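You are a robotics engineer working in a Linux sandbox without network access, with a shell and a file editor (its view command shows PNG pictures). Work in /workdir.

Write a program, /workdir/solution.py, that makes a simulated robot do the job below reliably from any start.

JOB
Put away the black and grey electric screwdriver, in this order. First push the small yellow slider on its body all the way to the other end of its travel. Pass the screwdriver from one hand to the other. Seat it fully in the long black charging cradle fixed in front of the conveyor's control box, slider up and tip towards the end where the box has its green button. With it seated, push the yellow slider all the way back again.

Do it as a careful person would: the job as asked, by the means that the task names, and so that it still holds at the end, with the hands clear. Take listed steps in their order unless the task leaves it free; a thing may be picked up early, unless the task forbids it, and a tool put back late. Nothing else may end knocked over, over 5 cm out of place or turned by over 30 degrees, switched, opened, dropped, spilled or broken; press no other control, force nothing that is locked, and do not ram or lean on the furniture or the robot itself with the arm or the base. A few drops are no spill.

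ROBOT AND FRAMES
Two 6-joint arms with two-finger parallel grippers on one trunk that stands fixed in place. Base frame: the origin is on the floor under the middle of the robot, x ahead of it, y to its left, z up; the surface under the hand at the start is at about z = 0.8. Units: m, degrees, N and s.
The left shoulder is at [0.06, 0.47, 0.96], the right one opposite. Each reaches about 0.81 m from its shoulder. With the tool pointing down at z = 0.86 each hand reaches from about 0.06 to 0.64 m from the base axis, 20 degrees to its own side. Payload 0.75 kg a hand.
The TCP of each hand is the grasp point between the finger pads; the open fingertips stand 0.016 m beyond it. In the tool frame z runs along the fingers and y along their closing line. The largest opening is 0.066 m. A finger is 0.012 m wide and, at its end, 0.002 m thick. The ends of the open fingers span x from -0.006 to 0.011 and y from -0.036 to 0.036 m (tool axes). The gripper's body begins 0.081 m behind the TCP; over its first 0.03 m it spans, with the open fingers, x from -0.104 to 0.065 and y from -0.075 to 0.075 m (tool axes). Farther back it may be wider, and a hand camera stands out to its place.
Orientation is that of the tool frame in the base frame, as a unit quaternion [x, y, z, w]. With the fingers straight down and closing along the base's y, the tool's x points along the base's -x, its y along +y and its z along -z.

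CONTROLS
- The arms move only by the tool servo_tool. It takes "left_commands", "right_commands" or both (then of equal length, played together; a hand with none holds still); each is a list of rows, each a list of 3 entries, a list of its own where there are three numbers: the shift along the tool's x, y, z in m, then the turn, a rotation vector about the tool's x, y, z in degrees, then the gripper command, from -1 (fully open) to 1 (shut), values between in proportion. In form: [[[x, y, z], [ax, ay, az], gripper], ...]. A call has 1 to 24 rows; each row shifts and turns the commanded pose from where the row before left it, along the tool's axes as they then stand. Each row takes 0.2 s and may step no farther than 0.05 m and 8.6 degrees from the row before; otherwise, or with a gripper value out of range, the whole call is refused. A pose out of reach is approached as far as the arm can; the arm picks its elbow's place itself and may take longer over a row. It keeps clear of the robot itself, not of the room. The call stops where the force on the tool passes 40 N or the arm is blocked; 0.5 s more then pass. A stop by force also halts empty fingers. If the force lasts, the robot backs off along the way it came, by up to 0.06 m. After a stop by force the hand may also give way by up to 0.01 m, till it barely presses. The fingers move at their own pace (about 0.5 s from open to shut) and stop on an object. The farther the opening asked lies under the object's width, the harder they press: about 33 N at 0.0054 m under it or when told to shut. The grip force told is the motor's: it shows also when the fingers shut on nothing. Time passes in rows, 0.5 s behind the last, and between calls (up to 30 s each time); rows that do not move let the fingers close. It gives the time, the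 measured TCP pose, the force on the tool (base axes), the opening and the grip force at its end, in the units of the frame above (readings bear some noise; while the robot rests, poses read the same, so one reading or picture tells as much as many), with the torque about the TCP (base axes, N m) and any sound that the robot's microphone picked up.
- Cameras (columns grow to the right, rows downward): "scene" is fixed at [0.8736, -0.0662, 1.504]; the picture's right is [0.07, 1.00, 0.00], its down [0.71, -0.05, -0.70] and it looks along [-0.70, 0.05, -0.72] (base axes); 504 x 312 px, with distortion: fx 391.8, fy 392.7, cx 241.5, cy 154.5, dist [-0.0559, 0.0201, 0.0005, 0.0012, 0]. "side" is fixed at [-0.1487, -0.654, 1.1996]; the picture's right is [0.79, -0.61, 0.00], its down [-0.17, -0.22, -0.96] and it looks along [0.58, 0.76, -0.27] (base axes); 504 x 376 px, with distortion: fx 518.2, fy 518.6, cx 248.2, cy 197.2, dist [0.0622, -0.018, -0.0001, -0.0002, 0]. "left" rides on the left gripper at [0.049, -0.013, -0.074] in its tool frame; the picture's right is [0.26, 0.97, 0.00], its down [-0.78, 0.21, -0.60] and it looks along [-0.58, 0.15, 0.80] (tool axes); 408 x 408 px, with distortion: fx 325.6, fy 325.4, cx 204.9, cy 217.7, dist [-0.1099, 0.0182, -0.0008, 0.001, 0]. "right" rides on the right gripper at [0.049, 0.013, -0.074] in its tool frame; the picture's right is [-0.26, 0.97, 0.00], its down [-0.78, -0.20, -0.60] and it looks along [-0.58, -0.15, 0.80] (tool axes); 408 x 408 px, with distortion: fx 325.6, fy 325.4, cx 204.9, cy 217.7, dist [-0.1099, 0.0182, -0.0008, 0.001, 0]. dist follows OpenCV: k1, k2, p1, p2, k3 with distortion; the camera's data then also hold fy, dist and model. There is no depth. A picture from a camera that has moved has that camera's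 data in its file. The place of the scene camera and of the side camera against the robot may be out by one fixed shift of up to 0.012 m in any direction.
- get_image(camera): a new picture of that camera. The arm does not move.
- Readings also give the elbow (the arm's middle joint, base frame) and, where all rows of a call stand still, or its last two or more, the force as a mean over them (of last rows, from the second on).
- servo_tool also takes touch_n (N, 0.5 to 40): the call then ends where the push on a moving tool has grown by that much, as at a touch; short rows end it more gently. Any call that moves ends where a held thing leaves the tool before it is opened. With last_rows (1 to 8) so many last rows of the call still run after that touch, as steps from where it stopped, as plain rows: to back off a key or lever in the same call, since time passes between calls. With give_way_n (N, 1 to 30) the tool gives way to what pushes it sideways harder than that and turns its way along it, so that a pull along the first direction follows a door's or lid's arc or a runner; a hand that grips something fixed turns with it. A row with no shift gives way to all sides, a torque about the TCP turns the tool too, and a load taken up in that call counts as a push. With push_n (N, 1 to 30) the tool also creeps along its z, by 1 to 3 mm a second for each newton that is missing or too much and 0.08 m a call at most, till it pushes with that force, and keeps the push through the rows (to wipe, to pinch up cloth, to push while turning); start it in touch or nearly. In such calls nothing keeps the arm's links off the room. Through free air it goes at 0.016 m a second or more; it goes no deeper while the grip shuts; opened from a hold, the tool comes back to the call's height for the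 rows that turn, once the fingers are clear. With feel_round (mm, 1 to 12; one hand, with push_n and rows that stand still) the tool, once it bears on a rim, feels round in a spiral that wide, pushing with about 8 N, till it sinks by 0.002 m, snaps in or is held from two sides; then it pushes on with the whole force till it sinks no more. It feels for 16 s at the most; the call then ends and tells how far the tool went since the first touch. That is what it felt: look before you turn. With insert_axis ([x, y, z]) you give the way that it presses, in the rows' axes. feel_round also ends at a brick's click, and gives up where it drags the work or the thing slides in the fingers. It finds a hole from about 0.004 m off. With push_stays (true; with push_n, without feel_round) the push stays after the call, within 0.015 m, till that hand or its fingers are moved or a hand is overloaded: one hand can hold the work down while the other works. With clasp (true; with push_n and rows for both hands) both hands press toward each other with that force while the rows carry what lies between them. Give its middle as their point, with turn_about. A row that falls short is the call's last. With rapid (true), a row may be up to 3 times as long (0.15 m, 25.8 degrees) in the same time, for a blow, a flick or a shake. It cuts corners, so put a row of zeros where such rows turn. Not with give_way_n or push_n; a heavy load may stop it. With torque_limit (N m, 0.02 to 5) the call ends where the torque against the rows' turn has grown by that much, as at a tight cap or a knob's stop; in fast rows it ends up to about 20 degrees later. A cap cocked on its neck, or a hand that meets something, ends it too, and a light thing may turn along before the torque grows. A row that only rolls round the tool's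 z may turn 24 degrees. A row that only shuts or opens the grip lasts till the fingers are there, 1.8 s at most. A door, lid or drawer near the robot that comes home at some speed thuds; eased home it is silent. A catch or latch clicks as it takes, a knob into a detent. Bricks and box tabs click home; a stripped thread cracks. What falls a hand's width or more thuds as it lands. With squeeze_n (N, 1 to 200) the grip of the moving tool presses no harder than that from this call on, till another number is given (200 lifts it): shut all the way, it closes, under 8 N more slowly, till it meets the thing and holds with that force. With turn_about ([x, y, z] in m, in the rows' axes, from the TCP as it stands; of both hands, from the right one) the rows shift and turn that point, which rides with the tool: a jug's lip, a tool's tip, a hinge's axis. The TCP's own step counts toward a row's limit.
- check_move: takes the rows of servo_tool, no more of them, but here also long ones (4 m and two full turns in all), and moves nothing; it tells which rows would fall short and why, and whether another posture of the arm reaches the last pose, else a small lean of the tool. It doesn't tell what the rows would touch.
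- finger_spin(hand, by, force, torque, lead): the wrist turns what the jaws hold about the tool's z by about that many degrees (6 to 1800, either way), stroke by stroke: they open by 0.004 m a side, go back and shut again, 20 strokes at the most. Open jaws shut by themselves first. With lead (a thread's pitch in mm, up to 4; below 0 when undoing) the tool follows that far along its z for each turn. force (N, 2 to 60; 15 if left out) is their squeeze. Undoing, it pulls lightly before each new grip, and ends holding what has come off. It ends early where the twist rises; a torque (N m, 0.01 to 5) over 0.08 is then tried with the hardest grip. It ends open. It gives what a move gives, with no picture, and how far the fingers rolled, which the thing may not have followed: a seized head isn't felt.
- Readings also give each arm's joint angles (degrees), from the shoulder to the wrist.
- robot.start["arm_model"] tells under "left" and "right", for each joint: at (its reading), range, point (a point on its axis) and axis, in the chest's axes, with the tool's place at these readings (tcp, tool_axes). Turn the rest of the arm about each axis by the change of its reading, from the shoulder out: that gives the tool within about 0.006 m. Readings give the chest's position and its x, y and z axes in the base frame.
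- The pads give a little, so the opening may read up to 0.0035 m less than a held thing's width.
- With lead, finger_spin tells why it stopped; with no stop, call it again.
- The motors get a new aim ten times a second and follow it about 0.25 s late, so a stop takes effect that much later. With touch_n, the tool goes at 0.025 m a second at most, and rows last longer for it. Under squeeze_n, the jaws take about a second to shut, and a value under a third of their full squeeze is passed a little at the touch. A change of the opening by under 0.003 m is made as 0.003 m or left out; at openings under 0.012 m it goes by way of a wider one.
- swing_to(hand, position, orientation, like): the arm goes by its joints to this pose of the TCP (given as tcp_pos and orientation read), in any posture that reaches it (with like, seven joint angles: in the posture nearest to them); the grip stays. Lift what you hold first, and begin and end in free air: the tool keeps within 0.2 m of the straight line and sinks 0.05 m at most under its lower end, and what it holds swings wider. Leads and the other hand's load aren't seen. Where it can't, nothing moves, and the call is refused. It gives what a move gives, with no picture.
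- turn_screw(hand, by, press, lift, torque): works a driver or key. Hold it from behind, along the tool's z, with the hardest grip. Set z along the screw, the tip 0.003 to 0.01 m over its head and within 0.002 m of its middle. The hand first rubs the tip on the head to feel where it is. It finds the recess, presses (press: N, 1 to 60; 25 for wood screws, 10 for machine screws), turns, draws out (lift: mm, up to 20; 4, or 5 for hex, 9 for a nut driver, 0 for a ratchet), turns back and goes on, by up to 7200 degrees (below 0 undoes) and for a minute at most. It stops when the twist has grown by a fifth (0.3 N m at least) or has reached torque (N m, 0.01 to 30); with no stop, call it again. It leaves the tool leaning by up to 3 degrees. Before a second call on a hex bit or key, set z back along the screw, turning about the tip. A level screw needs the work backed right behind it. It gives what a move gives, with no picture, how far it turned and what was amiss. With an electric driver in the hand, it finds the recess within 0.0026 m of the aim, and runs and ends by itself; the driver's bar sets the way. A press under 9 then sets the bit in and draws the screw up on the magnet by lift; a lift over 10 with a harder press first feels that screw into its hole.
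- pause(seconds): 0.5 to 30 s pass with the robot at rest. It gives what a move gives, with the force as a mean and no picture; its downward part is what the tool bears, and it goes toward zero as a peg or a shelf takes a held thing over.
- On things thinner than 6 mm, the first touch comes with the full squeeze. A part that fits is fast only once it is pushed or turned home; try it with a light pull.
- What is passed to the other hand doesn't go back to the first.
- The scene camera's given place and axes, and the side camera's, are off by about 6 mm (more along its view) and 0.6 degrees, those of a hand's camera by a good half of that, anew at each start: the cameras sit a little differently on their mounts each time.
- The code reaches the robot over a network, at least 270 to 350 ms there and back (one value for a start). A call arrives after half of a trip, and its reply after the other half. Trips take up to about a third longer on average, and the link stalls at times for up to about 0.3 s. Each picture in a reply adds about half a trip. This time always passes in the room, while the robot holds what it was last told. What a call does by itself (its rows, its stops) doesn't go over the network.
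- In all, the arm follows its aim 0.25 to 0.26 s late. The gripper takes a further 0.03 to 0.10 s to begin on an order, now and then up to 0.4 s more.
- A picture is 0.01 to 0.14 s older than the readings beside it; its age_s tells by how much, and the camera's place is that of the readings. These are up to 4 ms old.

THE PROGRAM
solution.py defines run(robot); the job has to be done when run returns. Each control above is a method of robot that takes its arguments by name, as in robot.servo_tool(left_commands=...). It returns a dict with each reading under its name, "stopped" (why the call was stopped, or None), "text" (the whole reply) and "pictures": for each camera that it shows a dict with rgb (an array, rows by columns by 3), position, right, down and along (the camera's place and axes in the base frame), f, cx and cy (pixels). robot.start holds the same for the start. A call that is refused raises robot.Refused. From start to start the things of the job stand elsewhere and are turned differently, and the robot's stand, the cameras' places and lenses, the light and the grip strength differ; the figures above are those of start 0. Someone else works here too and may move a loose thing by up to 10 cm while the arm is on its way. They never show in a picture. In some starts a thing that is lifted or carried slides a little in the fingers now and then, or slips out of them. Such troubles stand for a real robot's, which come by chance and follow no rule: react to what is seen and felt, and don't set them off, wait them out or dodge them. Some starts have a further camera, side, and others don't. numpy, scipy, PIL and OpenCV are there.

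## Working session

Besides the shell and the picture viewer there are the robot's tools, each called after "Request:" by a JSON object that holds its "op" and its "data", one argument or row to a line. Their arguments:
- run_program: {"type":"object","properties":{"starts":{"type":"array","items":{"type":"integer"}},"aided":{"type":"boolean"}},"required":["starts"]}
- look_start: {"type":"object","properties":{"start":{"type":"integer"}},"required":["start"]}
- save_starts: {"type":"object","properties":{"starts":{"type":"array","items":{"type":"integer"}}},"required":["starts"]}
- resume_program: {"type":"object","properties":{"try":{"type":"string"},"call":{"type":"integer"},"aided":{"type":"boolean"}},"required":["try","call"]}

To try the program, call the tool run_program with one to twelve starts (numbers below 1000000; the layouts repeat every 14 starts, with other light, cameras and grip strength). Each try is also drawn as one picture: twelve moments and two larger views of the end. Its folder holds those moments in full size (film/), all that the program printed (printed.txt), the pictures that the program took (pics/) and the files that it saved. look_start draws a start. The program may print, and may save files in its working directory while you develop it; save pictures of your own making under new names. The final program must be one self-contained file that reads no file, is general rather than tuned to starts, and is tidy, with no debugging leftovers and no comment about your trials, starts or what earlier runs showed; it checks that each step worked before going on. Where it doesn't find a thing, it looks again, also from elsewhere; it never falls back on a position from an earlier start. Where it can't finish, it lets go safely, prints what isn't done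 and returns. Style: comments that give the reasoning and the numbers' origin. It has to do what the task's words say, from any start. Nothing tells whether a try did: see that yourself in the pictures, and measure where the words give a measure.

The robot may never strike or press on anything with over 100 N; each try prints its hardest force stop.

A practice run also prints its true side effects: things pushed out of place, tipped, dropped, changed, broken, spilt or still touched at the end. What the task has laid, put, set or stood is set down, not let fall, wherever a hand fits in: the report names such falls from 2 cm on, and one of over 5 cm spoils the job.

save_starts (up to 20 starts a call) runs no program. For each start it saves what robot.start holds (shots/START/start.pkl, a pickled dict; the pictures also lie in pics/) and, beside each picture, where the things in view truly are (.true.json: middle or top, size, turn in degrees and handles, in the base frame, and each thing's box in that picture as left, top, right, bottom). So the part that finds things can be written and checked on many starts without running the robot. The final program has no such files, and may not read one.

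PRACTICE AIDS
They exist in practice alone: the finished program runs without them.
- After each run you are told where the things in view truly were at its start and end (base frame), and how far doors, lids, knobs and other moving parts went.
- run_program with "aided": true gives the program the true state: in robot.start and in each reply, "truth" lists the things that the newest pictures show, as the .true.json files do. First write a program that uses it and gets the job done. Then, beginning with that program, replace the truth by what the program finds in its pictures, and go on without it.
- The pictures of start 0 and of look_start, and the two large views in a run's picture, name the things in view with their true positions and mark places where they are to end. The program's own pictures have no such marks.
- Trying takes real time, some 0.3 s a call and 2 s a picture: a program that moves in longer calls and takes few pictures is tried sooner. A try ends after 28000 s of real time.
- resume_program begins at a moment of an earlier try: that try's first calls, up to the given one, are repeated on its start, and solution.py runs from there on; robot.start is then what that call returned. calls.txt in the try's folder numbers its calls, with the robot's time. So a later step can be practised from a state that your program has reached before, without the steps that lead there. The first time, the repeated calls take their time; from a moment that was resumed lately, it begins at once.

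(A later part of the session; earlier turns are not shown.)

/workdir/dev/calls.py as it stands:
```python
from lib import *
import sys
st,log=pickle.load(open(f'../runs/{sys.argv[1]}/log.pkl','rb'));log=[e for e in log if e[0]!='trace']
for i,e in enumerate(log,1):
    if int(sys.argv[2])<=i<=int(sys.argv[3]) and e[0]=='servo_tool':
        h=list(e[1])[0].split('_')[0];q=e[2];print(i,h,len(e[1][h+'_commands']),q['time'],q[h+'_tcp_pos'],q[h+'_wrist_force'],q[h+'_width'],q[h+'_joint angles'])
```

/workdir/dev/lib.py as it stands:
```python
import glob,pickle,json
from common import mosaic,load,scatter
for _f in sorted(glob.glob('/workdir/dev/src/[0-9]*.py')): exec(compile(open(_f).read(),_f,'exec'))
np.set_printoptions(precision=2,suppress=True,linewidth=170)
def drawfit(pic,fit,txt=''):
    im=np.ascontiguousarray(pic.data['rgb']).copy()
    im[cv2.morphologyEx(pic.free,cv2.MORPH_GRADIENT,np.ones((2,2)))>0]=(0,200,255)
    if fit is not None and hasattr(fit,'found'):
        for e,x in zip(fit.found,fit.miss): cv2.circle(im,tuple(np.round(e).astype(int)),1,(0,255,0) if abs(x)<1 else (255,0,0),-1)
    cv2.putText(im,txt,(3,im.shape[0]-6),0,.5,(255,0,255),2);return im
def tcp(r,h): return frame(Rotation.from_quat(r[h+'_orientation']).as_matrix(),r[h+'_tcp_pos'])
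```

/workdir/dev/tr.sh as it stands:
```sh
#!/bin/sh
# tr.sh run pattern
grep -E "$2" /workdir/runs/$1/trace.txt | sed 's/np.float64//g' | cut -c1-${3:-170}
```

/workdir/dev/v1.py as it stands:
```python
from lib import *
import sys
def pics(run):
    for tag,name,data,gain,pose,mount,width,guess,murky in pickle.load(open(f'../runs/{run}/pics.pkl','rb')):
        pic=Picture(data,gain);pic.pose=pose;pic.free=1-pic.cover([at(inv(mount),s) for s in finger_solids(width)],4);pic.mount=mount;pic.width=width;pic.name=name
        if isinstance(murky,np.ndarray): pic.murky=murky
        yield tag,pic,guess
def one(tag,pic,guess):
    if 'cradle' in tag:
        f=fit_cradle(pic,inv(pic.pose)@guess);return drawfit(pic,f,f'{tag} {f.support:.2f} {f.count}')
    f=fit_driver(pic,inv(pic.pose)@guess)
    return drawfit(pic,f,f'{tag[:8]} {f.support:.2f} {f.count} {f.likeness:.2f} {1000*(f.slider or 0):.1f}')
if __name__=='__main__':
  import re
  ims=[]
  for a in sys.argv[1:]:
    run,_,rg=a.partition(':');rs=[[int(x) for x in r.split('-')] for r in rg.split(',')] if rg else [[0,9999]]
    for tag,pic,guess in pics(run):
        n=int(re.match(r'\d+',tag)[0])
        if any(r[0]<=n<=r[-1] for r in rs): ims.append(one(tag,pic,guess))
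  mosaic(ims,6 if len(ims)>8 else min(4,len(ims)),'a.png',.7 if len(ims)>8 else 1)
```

Request:
{"op": "run_program", "data": {
  "starts": [6,2,5,7,8,9],
  "aided": true
}}

```text
start 6: the program ran to its end; ended at 89 s after 54 calls; force stops 0; side effects: none; picture: runs/009_start6/film.png
truly, at the start (base frame, m): screwdriver direction slider middle [0.369, -0.006, 0.841], slid to 0.0 (shut 0.0, open 0.009); electric screwdriver middle [0.359, -0.042, 0.819], turned -106.0 degrees; charging cradle top [0.567, -0.05, 0.812], turned -90.0 degrees; screwdriver chuck middle [0.387, 0.053, 0.819], slid to -0.0 (shut 0.0, open 0.003); screwdriver bit middle [0.394, 0.078, 0.819], turned to 0.0 degrees (shut 0.0, open 360.0); belt direction switch middle [0.638, -0.147, 0.87], turned to 45.0 degrees (shut -45.0, open 45.0); belt speed dial middle [0.638, -0.202, 0.87], turned to 0.0 degrees (shut -135.0, open 135.0); red stop button middle [0.638, -0.095, 0.866], slid to -0.0 (shut 0.0, open 0.004); green start button middle [0.638, -0.048, 0.866], slid to -0.0 (shut 0.0, open 0.004); emergency stop button middle [0.665, -0.263, 0.884], slid to 0.0 (shut 0.0, open 0.006); steel screw dish middle [0.584, 0.085, 0.809], turned -90.0 degrees; main switch middle [0.692, -0.19, 0.87], turned to 90.0 degrees (shut 0.0, open 90.0); lid middle [0.678, -0.41, 0.943], turned -90.0 degrees
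truly, at the end (base frame, m): screwdriver direction slider middle [0.367, -0.012, 0.841], slid to 0.009 (shut 0.0, open 0.009); electric screwdriver middle [0.36, -0.039, 0.819], turned -104.0 degrees; charging cradle top [0.567, -0.05, 0.812], turned -90.0 degrees; screwdriver chuck middle [0.384, 0.057, 0.819], slid to -0.0 (shut 0.0, open 0.003); screwdriver bit middle [0.391, 0.081, 0.819], turned to 0.0 degrees (shut 0.0, open 360.0); steel screw dish middle [0.584, 0.085, 0.809], turned -90.0 degrees; green start button middle [0.638, -0.048, 0.866], slid to -0.0 (shut 0.0, open 0.004); red stop button middle [0.638, -0.095, 0.866], slid to -0.0 (shut 0.0, open 0.004); belt direction switch middle [0.638, -0.147, 0.87], turned to 45.0 degrees (shut -45.0, open 45.0); belt speed dial middle [0.638, -0.202, 0.87], turned to 0.0 degrees (shut -135.0, open 135.0); contact block slider middle [0.586, -0.51, 0.845], slid to 0.045 (shut 0.0, open 0.045); main switch middle [0.692, -0.19, 0.87], turned to 90.0 degrees (shut 0.0, open 90.0); emergency stop button middle [0.665, -0.263, 0.884], slid to 0.0 (shut 0.0, open 0.006); lid middle [0.678, -0.41, 0.943], turned -90.0 degrees; black test lead middle [0.589, -0.594, 0.866]; detergent bottle middle [0.678, -0.41, 0.874], turned -90.0 degrees
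truly, parts that move: screwdriver direction slider slides from 0 (shut) to 9 (open) mm: 0 at the start, 0 to 9 on the way, 9 at the end; screwdriver chuck slides from 0 (shut) to 3 (open) mm: -0 at the start, -0 to -0 on the way, -0 at the end; screwdriver bit turns from 0 (shut) to 360 (open) degrees: 0 at the start, 0 to 0 on the way, 0 at the end; belt direction switch turns from -45 (shut) to 45 (open) degrees: 45 at the start, 45 to 45 on the way, 45 at the end; belt speed dial turns from -135 (shut) to 135 (open) degrees: 0 at the start, 0 to 0 on the way, 0 at the end; red stop button slides from 0 (shut) to 4 (open) mm: -0 at the start, -0 to -0 on the way, -0 at the end; green start button slides from 0 (shut) to 4 (open) mm: -0 at the start, -0 to -0 on the way, -0 at the end; emergency stop button slides from 0 (shut) to 6 (open) mm: 0 at the start, 0 to 0 on the way, 0 at the end
stopped in row 5 (left hand): the held thing left the tool; the commanded pose is now the measured one

start 2: the program ran to its end; ended at 101 s after 62 calls; force stops 0; side effects: driver is still touched; picture: runs/009_start2/film.png
truly, at the start (base frame, m): screwdriver direction slider middle [0.351, 0.341, 0.841], slid to 0.0 (shut 0.0, open 0.009); electric screwdriver middle [0.362, 0.305, 0.819], turned -73.0 degrees; charging cradle top [0.517, -0.1, 0.812], turned -90.0 degrees; screwdriver chuck middle [0.334, 0.4, 0.819], slid to -0.0 (shut 0.0, open 0.003); screwdriver bit middle [0.327, 0.425, 0.819], turned to -0.0 degrees (shut 0.0, open 360.0); green start button middle [0.588, -0.098, 0.866], slid to -0.0 (shut 0.0, open 0.004); red stop button middle [0.588, -0.145, 0.866], slid to -0.0 (shut 0.0, open 0.004); belt direction switch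 middle [0.588, -0.197, 0.87], turned to 45.0 degrees (shut -45.0, open 45.0); steel screw dish middle [0.605, 0.184, 0.809], turned -90.0 degrees; belt speed dial middle [0.588, -0.252, 0.87], turned to 0.0 degrees (shut -135.0, open 135.0)
truly, at the end (base frame, m): screwdriver direction slider middle [0.357, 0.026, 0.871], slid to 0.009 (shut 0.0, open 0.009); electric screwdriver middle [0.358, -0.002, 0.85], turned -88.0 degrees; charging cradle top [0.517, -0.1, 0.812], turned -90.0 degrees; screwdriver chuck middle [0.354, 0.097, 0.85], slid to -0.0 (shut 0.0, open 0.003); screwdriver bit middle [0.353, 0.123, 0.85], turned to 0.0 degrees (shut 0.0, open 360.0); green start button middle [0.588, -0.098, 0.866], slid to -0.0 (shut 0.0, open 0.004); red stop button middle [0.588, -0.145, 0.866], slid to -0.0 (shut 0.0, open 0.004); belt direction switch middle [0.588, -0.197, 0.87], turned to 45.0 degrees (shut -45.0, open 45.0); belt speed dial middle [0.588, -0.252, 0.87], turned to 0.0 degrees (shut -135.0, open 135.0); steel screw dish middle [0.605, 0.184, 0.809], turned -90.0 degrees; main switch middle [0.642, -0.24, 0.87], turned to 90.0 degrees (shut 0.0, open 90.0); emergency stop button middle [0.615, -0.313, 0.884], slid to 0.0 (shut 0.0, open 0.006)
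truly, parts that move: screwdriver direction slider slides from 0 (shut) to 9 (open) mm: 0 at the start, 0 to 9 on the way, 9 at the end; screwdriver chuck slides from 0 (shut) to 3 (open) mm: -0 at the start, -0 to -0 on the way, -0 at the end; screwdriver bit turns from 0 (shut) to 360 (open) degrees: -0 at the start, -0 to -0 on the way, 0 at the end; green start button slides from 0 (shut) to 4 (open) mm: -0 at the start, -0 to -0 on the way, -0 at the end; red stop button slides from 0 (shut) to 4 (open) mm: -0 at the start, -0 to -0 on the way, -0 at the end; belt direction switch turns from -45 (shut) to 45 (open) degrees: 45 at the start, 45 to 45 on the way, 45 at the end; belt speed dial turns from -135 (shut) to 135 (open) degrees: 0 at the start, 0 to 0 on the way, 0 at the end; main switch turns from 0 (shut) to 90 (open) degrees: 90 at the start, 90 to 90 on the way, 90 at the end
the screwdriver is no longer where it was

start 5: the program ran to its end; ended at 102 s after 61 calls; force stops 0; side effects: driver is still touched; picture: runs/009_start5/film.png
truly, at the start (base frame, m): screwdriver direction slider middle [0.306, -0.078, 0.841], slid to 0.0 (shut 0.0, open 0.009); electric screwdriver middle [0.317, -0.114, 0.819], turned -72.0 degrees; charging cradle top [0.567, -0.15, 0.812], turned -90.0 degrees; screwdriver bit middle [0.279, 0.005, 0.819], turned to -0.0 degrees (shut 0.0, open 360.0); screwdriver chuck middle [0.287, -0.019, 0.819], slid to -0.0 (shut 0.0, open 0.003); pan head screw middle [0.54, 0.005, 0.807], turned 9.0 degrees; steel screw dish middle [0.542, -0.015, 0.809], turned -90.0 degrees; pan head screw middle [0.553, -0.007, 0.807], turned -68.0 degrees; pan head screw middle [0.552, -0.019, 0.807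], turned 142.0 degrees; belt direction switch middle [0.638, -0.247, 0.87], turned to 45.0 degrees (shut -45.0, open 45.0); belt speed dial middle [0.638, -0.302, 0.87], turned to 0.0 degrees (shut -135.0, open 135.0); red stop button middle [0.638, -0.195, 0.866], slid to -0.0 (shut 0.0, open 0.004); green start button middle [0.638, -0.148, 0.866], slid to -0.0 (shut 0.0, open 0.004); emergency stop button middle [0.665, -0.363, 0.884], slid to 0.0 (shut 0.0, open 0.006); main switch middle [0.692, -0.29, 0.87], turned to 90.0 degrees (shut 0.0, open 90.0)
truly, at the end (base frame, m): screwdriver direction slider middle [0.364, 0.028, 0.874], slid to 0.009 (shut 0.0, open 0.009); electric screwdriver middle [0.366, 0.0, 0.852], turned -87.0 degrees; charging cradle top [0.567, -0.15, 0.812], turned -90.0 degrees; screwdriver chuck middle [0.361, 0.099, 0.853], slid to -0.0 (shut 0.0, open 0.003); screwdriver bit middle [0.36, 0.124, 0.853], turned to 0.0 degrees (shut 0.0, open 360.0); pan head screw middle [0.54, 0.005, 0.807], turned 9.0 degrees; steel screw dish middle [0.542, -0.015, 0.809], turned -90.0 degrees; pan head screw middle [0.552, -0.019, 0.807], turned 142.0 degrees; pan head screw middle [0.553, -0.007, 0.807], turned -68.0 degrees; green start button middle [0.638, -0.148, 0.866], slid to -0.0 (shut 0.0, open 0.004); red stop button middle [0.638, -0.195, 0.866], slid to -0.0 (shut 0.0, open 0.004); belt direction switch middle [0.638, -0.247, 0.87], turned to 45.0 degrees (shut -45.0, open 45.0); belt speed dial middle [0.638, -0.302, 0.87], turned to 0.0 degrees (shut -135.0, open 135.0); main switch middle [0.692, -0.29, 0.87], turned to 90.0 degrees (shut 0.0, open 90.0); emergency stop button middle [0.665, -0.363, 0.884], slid to 0.0 (shut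 0.0, open 0.006)
truly, parts that move: screwdriver direction slider slides from 0 (shut) to 9 (open) mm: 0 at the start, 0 to 9 on the way, 9 at the end; screwdriver bit turns from 0 (shut) to 360 (open) degrees: -0 at the start, -0 to -0 on the way, 0 at the end; screwdriver chuck slides from 0 (shut) to 3 (open) mm: -0 at the start, -0 to -0 on the way, -0 at the end; belt direction switch turns from -45 (shut) to 45 (open) degrees: 45 at the start, 45 to 45 on the way, 45 at the end; belt speed dial turns from -135 (shut) to 135 (open) degrees: 0 at the start, 0 to 0 on the way, 0 at the end; red stop button slides from 0 (shut) to 4 (open) mm: -0 at the start, -0 to -0 on the way, -0 at the end; green start button slides from 0 (shut) to 4 (open) mm: -0 at the start, -0 to -0 on the way, -0 at the end; emergency stop button slides from 0 (shut) to 6 (open) mm: 0 at the start, 0 to 0 on the way, 0 at the end
the screwdriver is no longer where it was

start 7: the program ran to its end; ended at 155 s after 91 calls; force stops 0; side effects: none; picture: runs/009_start7/film.png
truly, at the start (base frame, m): screwdriver direction slider middle [0.294, -0.026, 0.841], slid to 0.0 (shut 0.0, open 0.009); electric screwdriver middle [0.289, -0.063, 0.819], turned -97.0 degrees; charging cradle top [0.517, -0.15, 0.812], turned -90.0 degrees; screwdriver bit middle [0.304, 0.061, 0.819], turned to -0.0 degrees (shut 0.0, open 360.0); screwdriver chuck middle [0.301, 0.035, 0.819], slid to -0.0 (shut 0.0, open 0.003); pan head screw middle [0.535, -0.019, 0.807], turned 137.0 degrees; pan head screw middle [0.538, -0.007, 0.807], turned -62.0 degrees; pan head screw middle [0.547, 0.005, 0.807], turned 9.0 degrees; belt direction switch middle [0.588, -0.247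, 0.87], turned to 45.0 degrees (shut -45.0, open 45.0); red stop button middle [0.588, -0.195, 0.866], slid to -0.0 (shut 0.0, open 0.004); pan head screw middle [0.549, -0.008, 0.807], turned 155.0 degrees; pan head screw middle [0.546, -0.021, 0.807], turned 19.0 degrees; steel screw dish middle [0.549, -0.015, 0.809], turned -90.0 degrees; green start button middle [0.588, -0.148, 0.866], slid to -0.0 (shut 0.0, open 0.004); pan head screw middle [0.56, -0.007, 0.807], turned -68.0 degrees; pan head screw middle [0.559, -0.019, 0.807], turned 142.0 degrees
truly, at the end (base frame, m): screwdriver direction slider middle [0.517, -0.119, 0.853], slid to 0.0 (shut 0.0, open 0.009); electric screwdriver middle [0.517, -0.156, 0.831], turned -89.0 degrees; charging cradle top [0.517, -0.15, 0.812], turned -90.0 degrees; belt speed dial middle [0.588, -0.302, 0.87], turned to 0.0 degrees (shut -135.0, open 135.0); emergency stop button middle [0.615, -0.363, 0.884], slid to 0.0 (shut 0.0, open 0.006); belt direction switch middle [0.588, -0.247, 0.87], turned to 45.0 degrees (shut -45.0, open 45.0); red stop button middle [0.588, -0.195, 0.866], slid to -0.0 (shut 0.0, open 0.004); lid middle [0.628, -0.51, 0.943], turned -90.0 degrees; main switch middle [0.642, -0.29, 0.87], turned to 90.0 degrees (shut 0.0, open 90.0); contact block slider middle [0.536, -0.61, 0.845], slid to 0.045 (shut 0.0, open 0.045); green start button middle [0.588, -0.148, 0.866], slid to -0.0 (shut 0.0, open 0.004); detergent bottle middle [0.628, -0.51, 0.874], turned -90.0 degrees; screwdriver chuck middle [0.516, -0.057, 0.831], slid to -0.0 (shut 0.0, open 0.003); screwdriver bit middle [0.515, -0.032, 0.831], turned to 0.0 degrees (shut 0.0, open 360.0); black test lead middle [0.539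, -0.694, 0.866]
truly, parts that move: screwdriver direction slider slides from 0 (shut) to 9 (open) mm: 0 at the start, 0 to 9 on the way, 0 at the end; screwdriver bit turns from 0 (shut) to 360 (open) degrees: -0 at the start, -0 to -0 on the way, 0 at the end; screwdriver chuck slides from 0 (shut) to 3 (open) mm: -0 at the start, -0 to -0 on the way, -0 at the end; belt direction switch turns from -45 (shut) to 45 (open) degrees: 45 at the start, 45 to 45 on the way, 45 at the end; red stop button slides from 0 (shut) to 4 (open) mm: -0 at the start, -0 to -0 on the way, -0 at the end; green start button slides from 0 (shut) to 4 (open) mm: -0 at the start, -0 to -0 on the way, -0 at the end; belt speed dial turns from -135 (shut) to 135 (open) degrees: 0 at the start, 0 to 0 on the way, 0 at the end; emergency stop button slides from 0 (shut) to 6 (open) mm: 0 at the start, 0 to 0 on the way, 0 at the end

start 8: the program ran to its end; ended at 160 s after 93 calls; force stops 0; side effects: none; picture: runs/009_start8/film.png
truly, at the start (base frame, m): screwdriver direction slider middle [0.339, -0.02, 0.841], slid to 0.0 (shut 0.0, open 0.009); electric screwdriver middle [0.352, -0.055, 0.819], turned -69.0 degrees; charging cradle top [0.517, -0.15, 0.812], turned -90.0 degrees; screwdriver chuck middle [0.318, 0.038, 0.819], slid to -0.0 (shut 0.0, open 0.003); screwdriver bit middle [0.309, 0.062, 0.819], turned to -0.0 degrees (shut 0.0, open 360.0); pan head screw middle [0.524, -0.019, 0.807], turned 137.0 degrees; pan head screw middle [0.527, -0.007, 0.807], turned -62.0 degrees; pan head screw middle [0.536, 0.006, 0.807], turned 9.0 degrees; pan head screw middle [0.538, -0.008, 0.807], turned 155.0 degrees; pan head screw middle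 [0.535, -0.021, 0.807], turned 19.0 degrees; steel screw dish middle [0.538, -0.015, 0.809], turned -90.0 degrees; pan head screw middle [0.552, 0.003, 0.807], turned 61.0 degrees; pan head screw middle [0.549, -0.007, 0.807], turned -68.0 degrees; pan head screw middle [0.548, -0.019, 0.807], turned 142.0 degrees; belt speed dial middle [0.588, -0.302, 0.87], turned to 0.0 degrees (shut -135.0, open 135.0); belt direction switch middle [0.588, -0.247, 0.87], turned to 45.0 degrees (shut -45.0, open 45.0)
truly, at the end (base frame, m): screwdriver direction slider middle [0.516, -0.113, 0.853], slid to 0.0 (shut 0.0, open 0.009); electric screwdriver middle [0.516, -0.15, 0.831], turned -89.0 degrees; charging cradle top [0.517, -0.15, 0.812], turned -90.0 degrees; belt speed dial middle [0.588, -0.302, 0.87], turned to 0.0 degrees (shut -135.0, open 135.0); belt direction switch middle [0.588, -0.247, 0.87], turned to 45.0 degrees (shut -45.0, open 45.0); emergency stop button middle [0.615, -0.363, 0.884], slid to 0.0 (shut 0.0, open 0.006); red stop button middle [0.588, -0.195, 0.866], slid to -0.0 (shut 0.0, open 0.004); lid middle [0.628, -0.51, 0.943], turned -90.0 degrees; main switch middle [0.642, -0.29, 0.87], turned to 90.0 degrees (shut 0.0, open 90.0); green start button middle [0.588, -0.148, 0.866], slid to -0.0 (shut 0.0, open 0.004); contact block slider middle [0.536, -0.61, 0.845], slid to 0.045 (shut 0.0, open 0.045); detergent bottle middle [0.628, -0.51, 0.874], turned -90.0 degrees; screwdriver chuck middle [0.516, -0.051, 0.831], slid to -0.0 (shut 0.0, open 0.003); screwdriver bit middle [0.515, -0.025, 0.831], turned to 0.0 degrees (shut 0.0, open 360.0); black test lead middle [0.539, -0.694, 0.866]; pan head screw middle [0.524, -0.019,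 0.807], turned 137.0 degrees
truly, parts that move: screwdriver direction slider slides from 0 (shut) to 9 (open) mm: 0 at the start, 0 to 9 on the way, 0 at the end; screwdriver chuck slides from 0 (shut) to 3 (open) mm: -0 at the start, -0 to -0 on the way, -0 at the end; screwdriver bit turns from 0 (shut) to 360 (open) degrees: -0 at the start, -0 to -0 on the way, 0 at the end; belt speed dial turns from -135 (shut) to 135 (open) degrees: 0 at the start, 0 to 0 on the way, 0 at the end; belt direction switch turns from -45 (shut) to 45 (open) degrees: 45 at the start, 45 to 45 on the way, 45 at the end; red stop button slides from 0 (shut) to 4 (open) mm: -0 at the start, -0 to -0 on the way, -0 at the end; emergency stop button slides from 0 (shut) to 6 (open) mm: 0 at the start, 0 to 0 on the way, 0 at the end; green start button slides from 0 (shut) to 4 (open) mm: -0 at the start, -0 to -0 on the way, -0 at the end

start 9: the program ran to its end; ended at 154 s after 88 calls; force stops 0; side effects: none; picture: runs/009_start9/film.png
truly, at the start (base frame, m): screwdriver direction slider middle [0.303, -0.02, 0.841], slid to 0.0 (shut 0.0, open 0.009); electric screwdriver middle [0.324, -0.05, 0.819], turned -55.0 degrees; charging cradle top [0.517, -0.15, 0.812], turned -90.0 degrees; screwdriver bit middle [0.252, 0.052, 0.819], turned to 0.0 degrees (shut 0.0, open 360.0); screwdriver chuck middle [0.267, 0.031, 0.819], slid to -0.0 (shut 0.0, open 0.003); belt direction switch middle [0.588, -0.247, 0.87], turned to 45.0 degrees (shut -45.0, open 45.0); belt speed dial middle [0.588, -0.302, 0.87], turned to 0.0 degrees (shut -135.0, open 135.0); red stop button middle [0.588, -0.195, 0.866], slid to -0.0 (shut 0.0, open 0.004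); emergency stop button middle [0.615, -0.363, 0.884], slid to 0.0 (shut 0.0, open 0.006); green start button middle [0.588, -0.148, 0.866], slid to -0.0 (shut 0.0, open 0.004); main switch middle [0.642, -0.29, 0.87], turned to 90.0 degrees (shut 0.0, open 90.0); lid middle [0.628, -0.51, 0.943], turned -90.0 degrees; steel screw dish middle [0.605, 0.024, 0.809], turned -90.0 degrees; detergent bottle middle [0.628, -0.51, 0.874], turned -90.0 degrees; contact block slider middle [0.536, -0.61, 0.845], slid to 0.045 (shut 0.0, open 0.045)
truly, at the end (base frame, m): screwdriver direction slider middle [0.516, -0.111, 0.853], slid to 0.0 (shut 0.0, open 0.009); electric screwdriver middle [0.516, -0.148, 0.831], turned -90.0 degrees; charging cradle top [0.517, -0.15, 0.812], turned -90.0 degrees; belt speed dial middle [0.588, -0.302, 0.87], turned to 0.0 degrees (shut -135.0, open 135.0); emergency stop button middle [0.615, -0.363, 0.884], slid to 0.0 (shut 0.0, open 0.006); belt direction switch middle [0.588, -0.247, 0.87], turned to 45.0 degrees (shut -45.0, open 45.0); red stop button middle [0.588, -0.195, 0.866], slid to -0.0 (shut 0.0, open 0.004); lid middle [0.628, -0.51, 0.943], turned -90.0 degrees; main switch middle [0.642, -0.29, 0.87], turned to 90.0 degrees (shut 0.0, open 90.0); contact block slider middle [0.536, -0.61, 0.845], slid to 0.045 (shut 0.0, open 0.045); green start button middle [0.588, -0.148, 0.866], slid to -0.0 (shut 0.0, open 0.004); detergent bottle middle [0.628, -0.51, 0.874], turned -90.0 degrees; yellow code scanner middle [0.535, 0.61, 0.813], turned -90.0 degrees; scan button middle [0.535, 0.622, 0.826], slid to -0.0 (shut 0.0, open 0.002); screwdriver chuck middle [0.516, -0.049, 0.831], slid to -0.0 (shut 0.0, open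 0.003); black test lead middle [0.539, -0.694, 0.866]
truly, parts that move: screwdriver direction slider slides from 0 (shut) to 9 (open) mm: 0 at the start, 0 to 9 on the way, 0 at the end; screwdriver bit turns from 0 (shut) to 360 (open) degrees: 0 at the start, 0 to 0 on the way, 0 at the end; screwdriver chuck slides from 0 (shut) to 3 (open) mm: -0 at the start, -0 to -0 on the way, -0 at the end; belt direction switch turns from -45 (shut) to 45 (open) degrees: 45 at the start, 45 to 45 on the way, 45 at the end; belt speed dial turns from -135 (shut) to 135 (open) degrees: 0 at the start, 0 to 0 on the way, 0 at the end; red stop button slides from 0 (shut) to 4 (open) mm: -0 at the start, -0 to -0 on the way, -0 at the end; emergency stop button slides from 0 (shut) to 6 (open) mm: 0 at the start, 0 to 0 on the way, 0 at the end; green start button slides from 0 (shut) to 4 (open) mm: -0 at the start, -0 to -0 on the way, -0 at the end
```

```bash
cd /workdir/dev; ./tr.sh 009_start6 . 150| tail -12;echo; ./tr.sh 009_start2 . 150| tail -8; echo; ./tr.sh 009_start5 . 150| tail -6; echo; ./tr.sh 009_start7 'slid|lowered|seat|see right' 150; python v1.py 009_start2:52-60 009_start5:51-60
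```

```text
40 play left 3 dq [-0.   -2.09 -3.74 -0.58  5.62  1.67] short [ 0.02  0.32 -0.09] mm [-0.72 -1.09 -2.3 ] [0.3, 0.3, -8.2] 61
41 play left 22 dq [  0.25   3.13   4.37  10.97 -10.65 -97.23] short [-0.08 -0.31  0.57] mm [ 0.96  1.53 -0.15] [-14.5, 17.9, 1.5] 65
42 see left OK 0.99 138 0.5 slider 0.027 (357.2 -36.6 810.8 h69.1 s2.4 r0.1) tip [10.79 -0.32 46.6 ] | TRUE [0.359, -0.043, 0.819] y-106.0 t0 s0.009
43 play left 2 dq [ 0.96  1.63  0.45 -2.84 -2.04  1.98] short [-0.06  0.2  -0.26] mm [ 0.14 -0.47 -0.32] [1.8, -0.3, 5.4] 65
44 see left OK 0.84 136 0.51 slider 0.0269 (356.4 -38.5 812.0 h69.0 s-0.2 r0.1) tip [10.79 -0.02 24.8 ] | TRUE [0.359, -0.043, 0.819] y-106.0 t0 s0.00
45 play left 5 dq [-0.15  2.9   1.68  1.45 -4.06 -2.29] short [-0.05  0.04 -0.63] mm [-0.59 -2.67  3.68] [2.6, -5.1, 6.0] 67
46 play left 2 dq [-0.05  0.04 -0.63  0.82  0.59 -0.62] short [-0.01  0.08 -0.51] mm [ 0.71 -0.67  1.58] [-15.5, 18.3, 1.9] 67
47 width 0.0371
48 see left OK 0.55 78 0.27 slider 0.0296 (354.9 -41.4 812.0 h68.1 s-0.7 r0.3) tip [ 14.79   0.13 -11.41] | TRUE [0.36, -0.043, 0.819] y-107.0 t1 s0.0
49 STOPPED stopped in row 5 (left hand): the held thing left the tool; the commanded pose is now the measured one
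49 TROUBLE stopped in row 5 (left hand): the held thing left the tool; the commanded pose is now the measured one | TRUE [0.36, -0.039, 0.819] y-104.0
54 | TRUE [0.36, -0.039, 0.819] y-104.0 t0 s0.009

53 play right 4 dq [ 2.97  5.87 -2.8   0.15 -3.72  2.3 ] short [ 0.24 -0.11  0.02] mm [-0.2   1.01  0.97] [-9.0, -11.8, 2.5] 106
54 see right OK 0.7 110 0.36 slider None (349.4 -7.0 840.7 h94.6 s1.3 r0.2) tip [-68.73  -6.59  34.3 ] | TRUE [0.358, -0.001, 0.847] y-88.0 t1 s0.009
55 play right 5 dq [  0.21   4.87   2.3    8.01  -6.55 -10.51] short [-0.11 -2.11  0.98] mm [-1.37 -1.62 12.61] [1.8, 0.6, 5.9] 107
56 play right 3 dq [-0.11 -2.11  0.98  0.54  0.18 -0.72] short [-0.01 -0.27  0.2 ] mm [ 0.02 -0.72  1.2 ] [8.9, 12.3, -7.1] 108
57 unsure 0.5789 121 0.305 None
57 see right FAIL 0.58 121 0.3 slider None (347.4 -19.2 842.1 h95.1 s1.1 r0.2) tip [-52.28  -2.85 -11.47] | TRUE [0.358, -0.001, 0.848] y-88.0 t1 s0.0
57 TROUBLE the screwdriver is no longer where it was | TRUE [0.358, -0.001, 0.848] y-88.0 t1 s0.009
62 | TRUE [0.358, -0.002, 0.85] y-88.0 t0 s0.009

53 see right FAIL 0.58 94 0.29 slider None (368.1 -17.4 857.3 h91.2 s1.5 r0.2) tip [-58.37   5.94  25.44] | TRUE [0.366, 0.0, 0.853] y-87.0 t1 s0.009
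54 play right 5 dq [ 1.28  5.65  0.37  3.35 -5.64 -2.99] short [-0.76  0.22 -0.41] mm [ 4.63 -2.18 -0.02] [1.9, 1.4, 6.6] 109
55 play right 2 dq [-0.76  0.22 -0.41  0.82  0.52 -1.26] short [ 0.07 -0.18  0.28] mm [1.83 0.62 1.38] [-9.8, -9.7, 2.3] 108
56 see right OK 0.86 125 0.25 slider None (366.6 5.8 859.7 h91.0 s4.3 r0.2) tip [-73.52   8.58 -14.98] | TRUE [0.366, 0.0, 0.853] y-87.0 t1 s0.009
56 TROUBLE the screwdriver is no longer where it was | TRUE [0.366, 0.0, 0.853] y-87.0 t1 s0.009
61 | TRUE [0.366, 0.0, 0.852] y-87.0 t1 s0.009

20 see left OK 0.91 134 0.89 slider 0.0368 (292.8 -61.9 811.9 h80.8 s0.3 r0.4) tip [ 48.5   35.85 135.23] | TRUE [0.289, -0.063, 0.819] y-97.0 t0 s0.0
22 see left OK 0.82 147 0.87 slider 0.0372 (289.9 -61.9 812.2 h80.5 s0.5 r-0.8) tip [52.14 -5.03 82.29] | TRUE [0.289, -0.063, 0.819] y-97.0 t0 s0.0
24 see left OK 0.77 139 0.77 slider 0.0374 (287.5 -63.2 814.6 h80.1 s-0.4 r-0.2) tip [49.68 -1.7  37.51] | TRUE [0.289, -0.063, 0.819] y-97.0 t0 s0.0
28 see left OK 0.77 118 0.65 slider 0.0357 (287.1 -62.5 813.9 h79.7 s-0.8 r-0.0) tip [49.05 -0.74 22.73] | TRUE [0.289, -0.063, 0.819] y-97.0 t0 s0.0
35 see left OK 0.78 150 0.82 slider 0.028 (287.6 -64.4 813.6 h80.0 s-0.4 r0.1) tip [47.04  2.29 50.1 ] | TRUE [0.289, -0.065, 0.819] y-97.0 t0 s0.009
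38 see left OK 0.93 133 0.56 slider 0.0269 (287.6 -62.8 816.3 h80.4 s1.8 r-0.1) tip [10.68 -2.17 44.62] | TRUE [0.289, -0.065, 0.819] y-97.0 t0 s0.009
40 see left OK 0.94 156 0.56 slider 0.0269 (286.9 -64.3 816.8 h80.4 s-0.2 r0.3) tip [12.94 -0.49 24.23] | TRUE [0.289, -0.065, 0.819] y-97.0 t0 s0.009
43 see left OK 0.69 94 0.28 slider 0.0296 (285.8 -67.0 816.5 h80.4 s-0.1 r0.6) tip [13.9  -0.15 -9.69] | TRUE [0.289, -0.065, 0.819] y-97.0 t0 s0.009
46 see left OK 0.67 95 0.26 slider 0.0275 (286.6 -66.1 843.1 h80.3 s-0.0 r0.3) tip [13.02  0.19 -9.37] | TRUE [0.289, -0.064, 0.845] y-97.0 t0 s0.009
46 slid [ 0.95 -0.23 -0.22] [-0.35  0.44 -0.24] 0.0372
48 see left OK 0.64 86 0.32 slider 0.028 (359.0 -1.2 846.7 h85.3 s0.9 r-1.4) tip [13.04  0.46 -9.66] | TRUE [0.362, 0.001, 0.849] y-92.0 t2 s0.009
48 slid [-0.28  0.   -0.05] [-1.75 -1.54  0.06] 0.0372
51 see right OK 0.92 118 0.3 slider None (370.9 -1.4 855.3 h83.6 s2.2 r-1.3) tip [-76.51   6.93  25.96] | TRUE [0.362, 0.002, 0.85] y-92.0 t2 s0.009
54 see right OK 0.91 153 0.28 slider None (372.1 -1.7 856.0 h83.3 s1.8 r-1.3) tip [-63.96  -0.44  -6.26] | TRUE [0.362, 0.002, 0.851] y-92.0 t2 s0.009
59 see right OK 0.88 200 0.4 slider None (367.2 0.7 857.5 h83.6 s1.4 r-1.3) tip [-23.83  -5.41 -11.81] | TRUE [0.362, 0.002, 0.853] y-92.0 t2 s0.009
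61 see right OK 0.83 140 0.38 slider None (369.3 1.1 858.1 h84.0 s1.3 r-1.3) tip [-23.77  -2.69 -12.39] | TRUE [0.364, 0.003, 0.854] y-91.0 t2 s0.009
65 see right OK 0.88 150 0.4 slider None (370.1 0.7 854.7 h83.9 s0.7 r-1.0) tip [-23.69  -2.73 -12.43] | TRUE [0.364, 0.002, 0.851] y-91.0 t2 s0.009
65 slid [-0.   -0.02 -0.09] [ 0.15  0.33 -0.06] 0.0367
68 see right OK 0.88 148 0.4 slider None (440.6 -161.3 862.1 h85.5 s-0.2 r0.4) tip [-23.6   -2.77 -12.47] | TRUE [0.433, -0.157, 0.859] y-89.0 t1 s0.0
68 slid [-0.05 -0.01 -0.04] [ 0.19  0.21 -0.04] 0.0367
70 lowered (3.8 -2.6 4.9 h-0.1 s1.2 r-0.4) | TRUE [0.516, -0.159, 0.835] y-91.0 t4 s0.009
74 see right OK 0.83 54 0.49 slider 0.0312 (527.6 -154.8 813.6 h84.9 s1.9 r-5.8) tip [-35.25  -7.82  74.37] | TRUE [0.517, -0.159, 0.831] y-89.0 t0 s0
76 see right OK 0.78 73 0.65 slider 0.0278 (519.1 -156.3 833.3 h87.0 s-0.8 r0.1) tip [ 3.23 -5.65 83.84] | TRUE [0.517, -0.159, 0.831] y-89.0 t0 s0.00
78 see right OK 0.68 71 0.61 slider 0.0276 (518.3 -157.3 834.6 h86.5 s-1.4 r-0.1) tip [14.76 -0.46 39.47] | TRUE [0.517, -0.159, 0.831] y-89.0 t0 s0.0
82 see right OK 0.51 36 0.49 slider 0.0297 (530.2 -155.3 828.8 h87.8 s4.0 r-24.6) tip [14.61 -1.19 27.86] | TRUE [0.517, -0.159, 0.831] y-89.0 t0 s0.0
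90 see right OK 0.7 71 0.62 slider 0.0369 (517.6 -154.6 834.0 h86.5 s-1.1 r0.0) tip [21.92  2.65 50.49] | TRUE [0.517, -0.156, 0.831] y-89.0 t0 s0.0
90 seat? [11.43  5.3  -2.99] (11.4 4.6 16.7 h1.1 s-1.1 r0.0)
```

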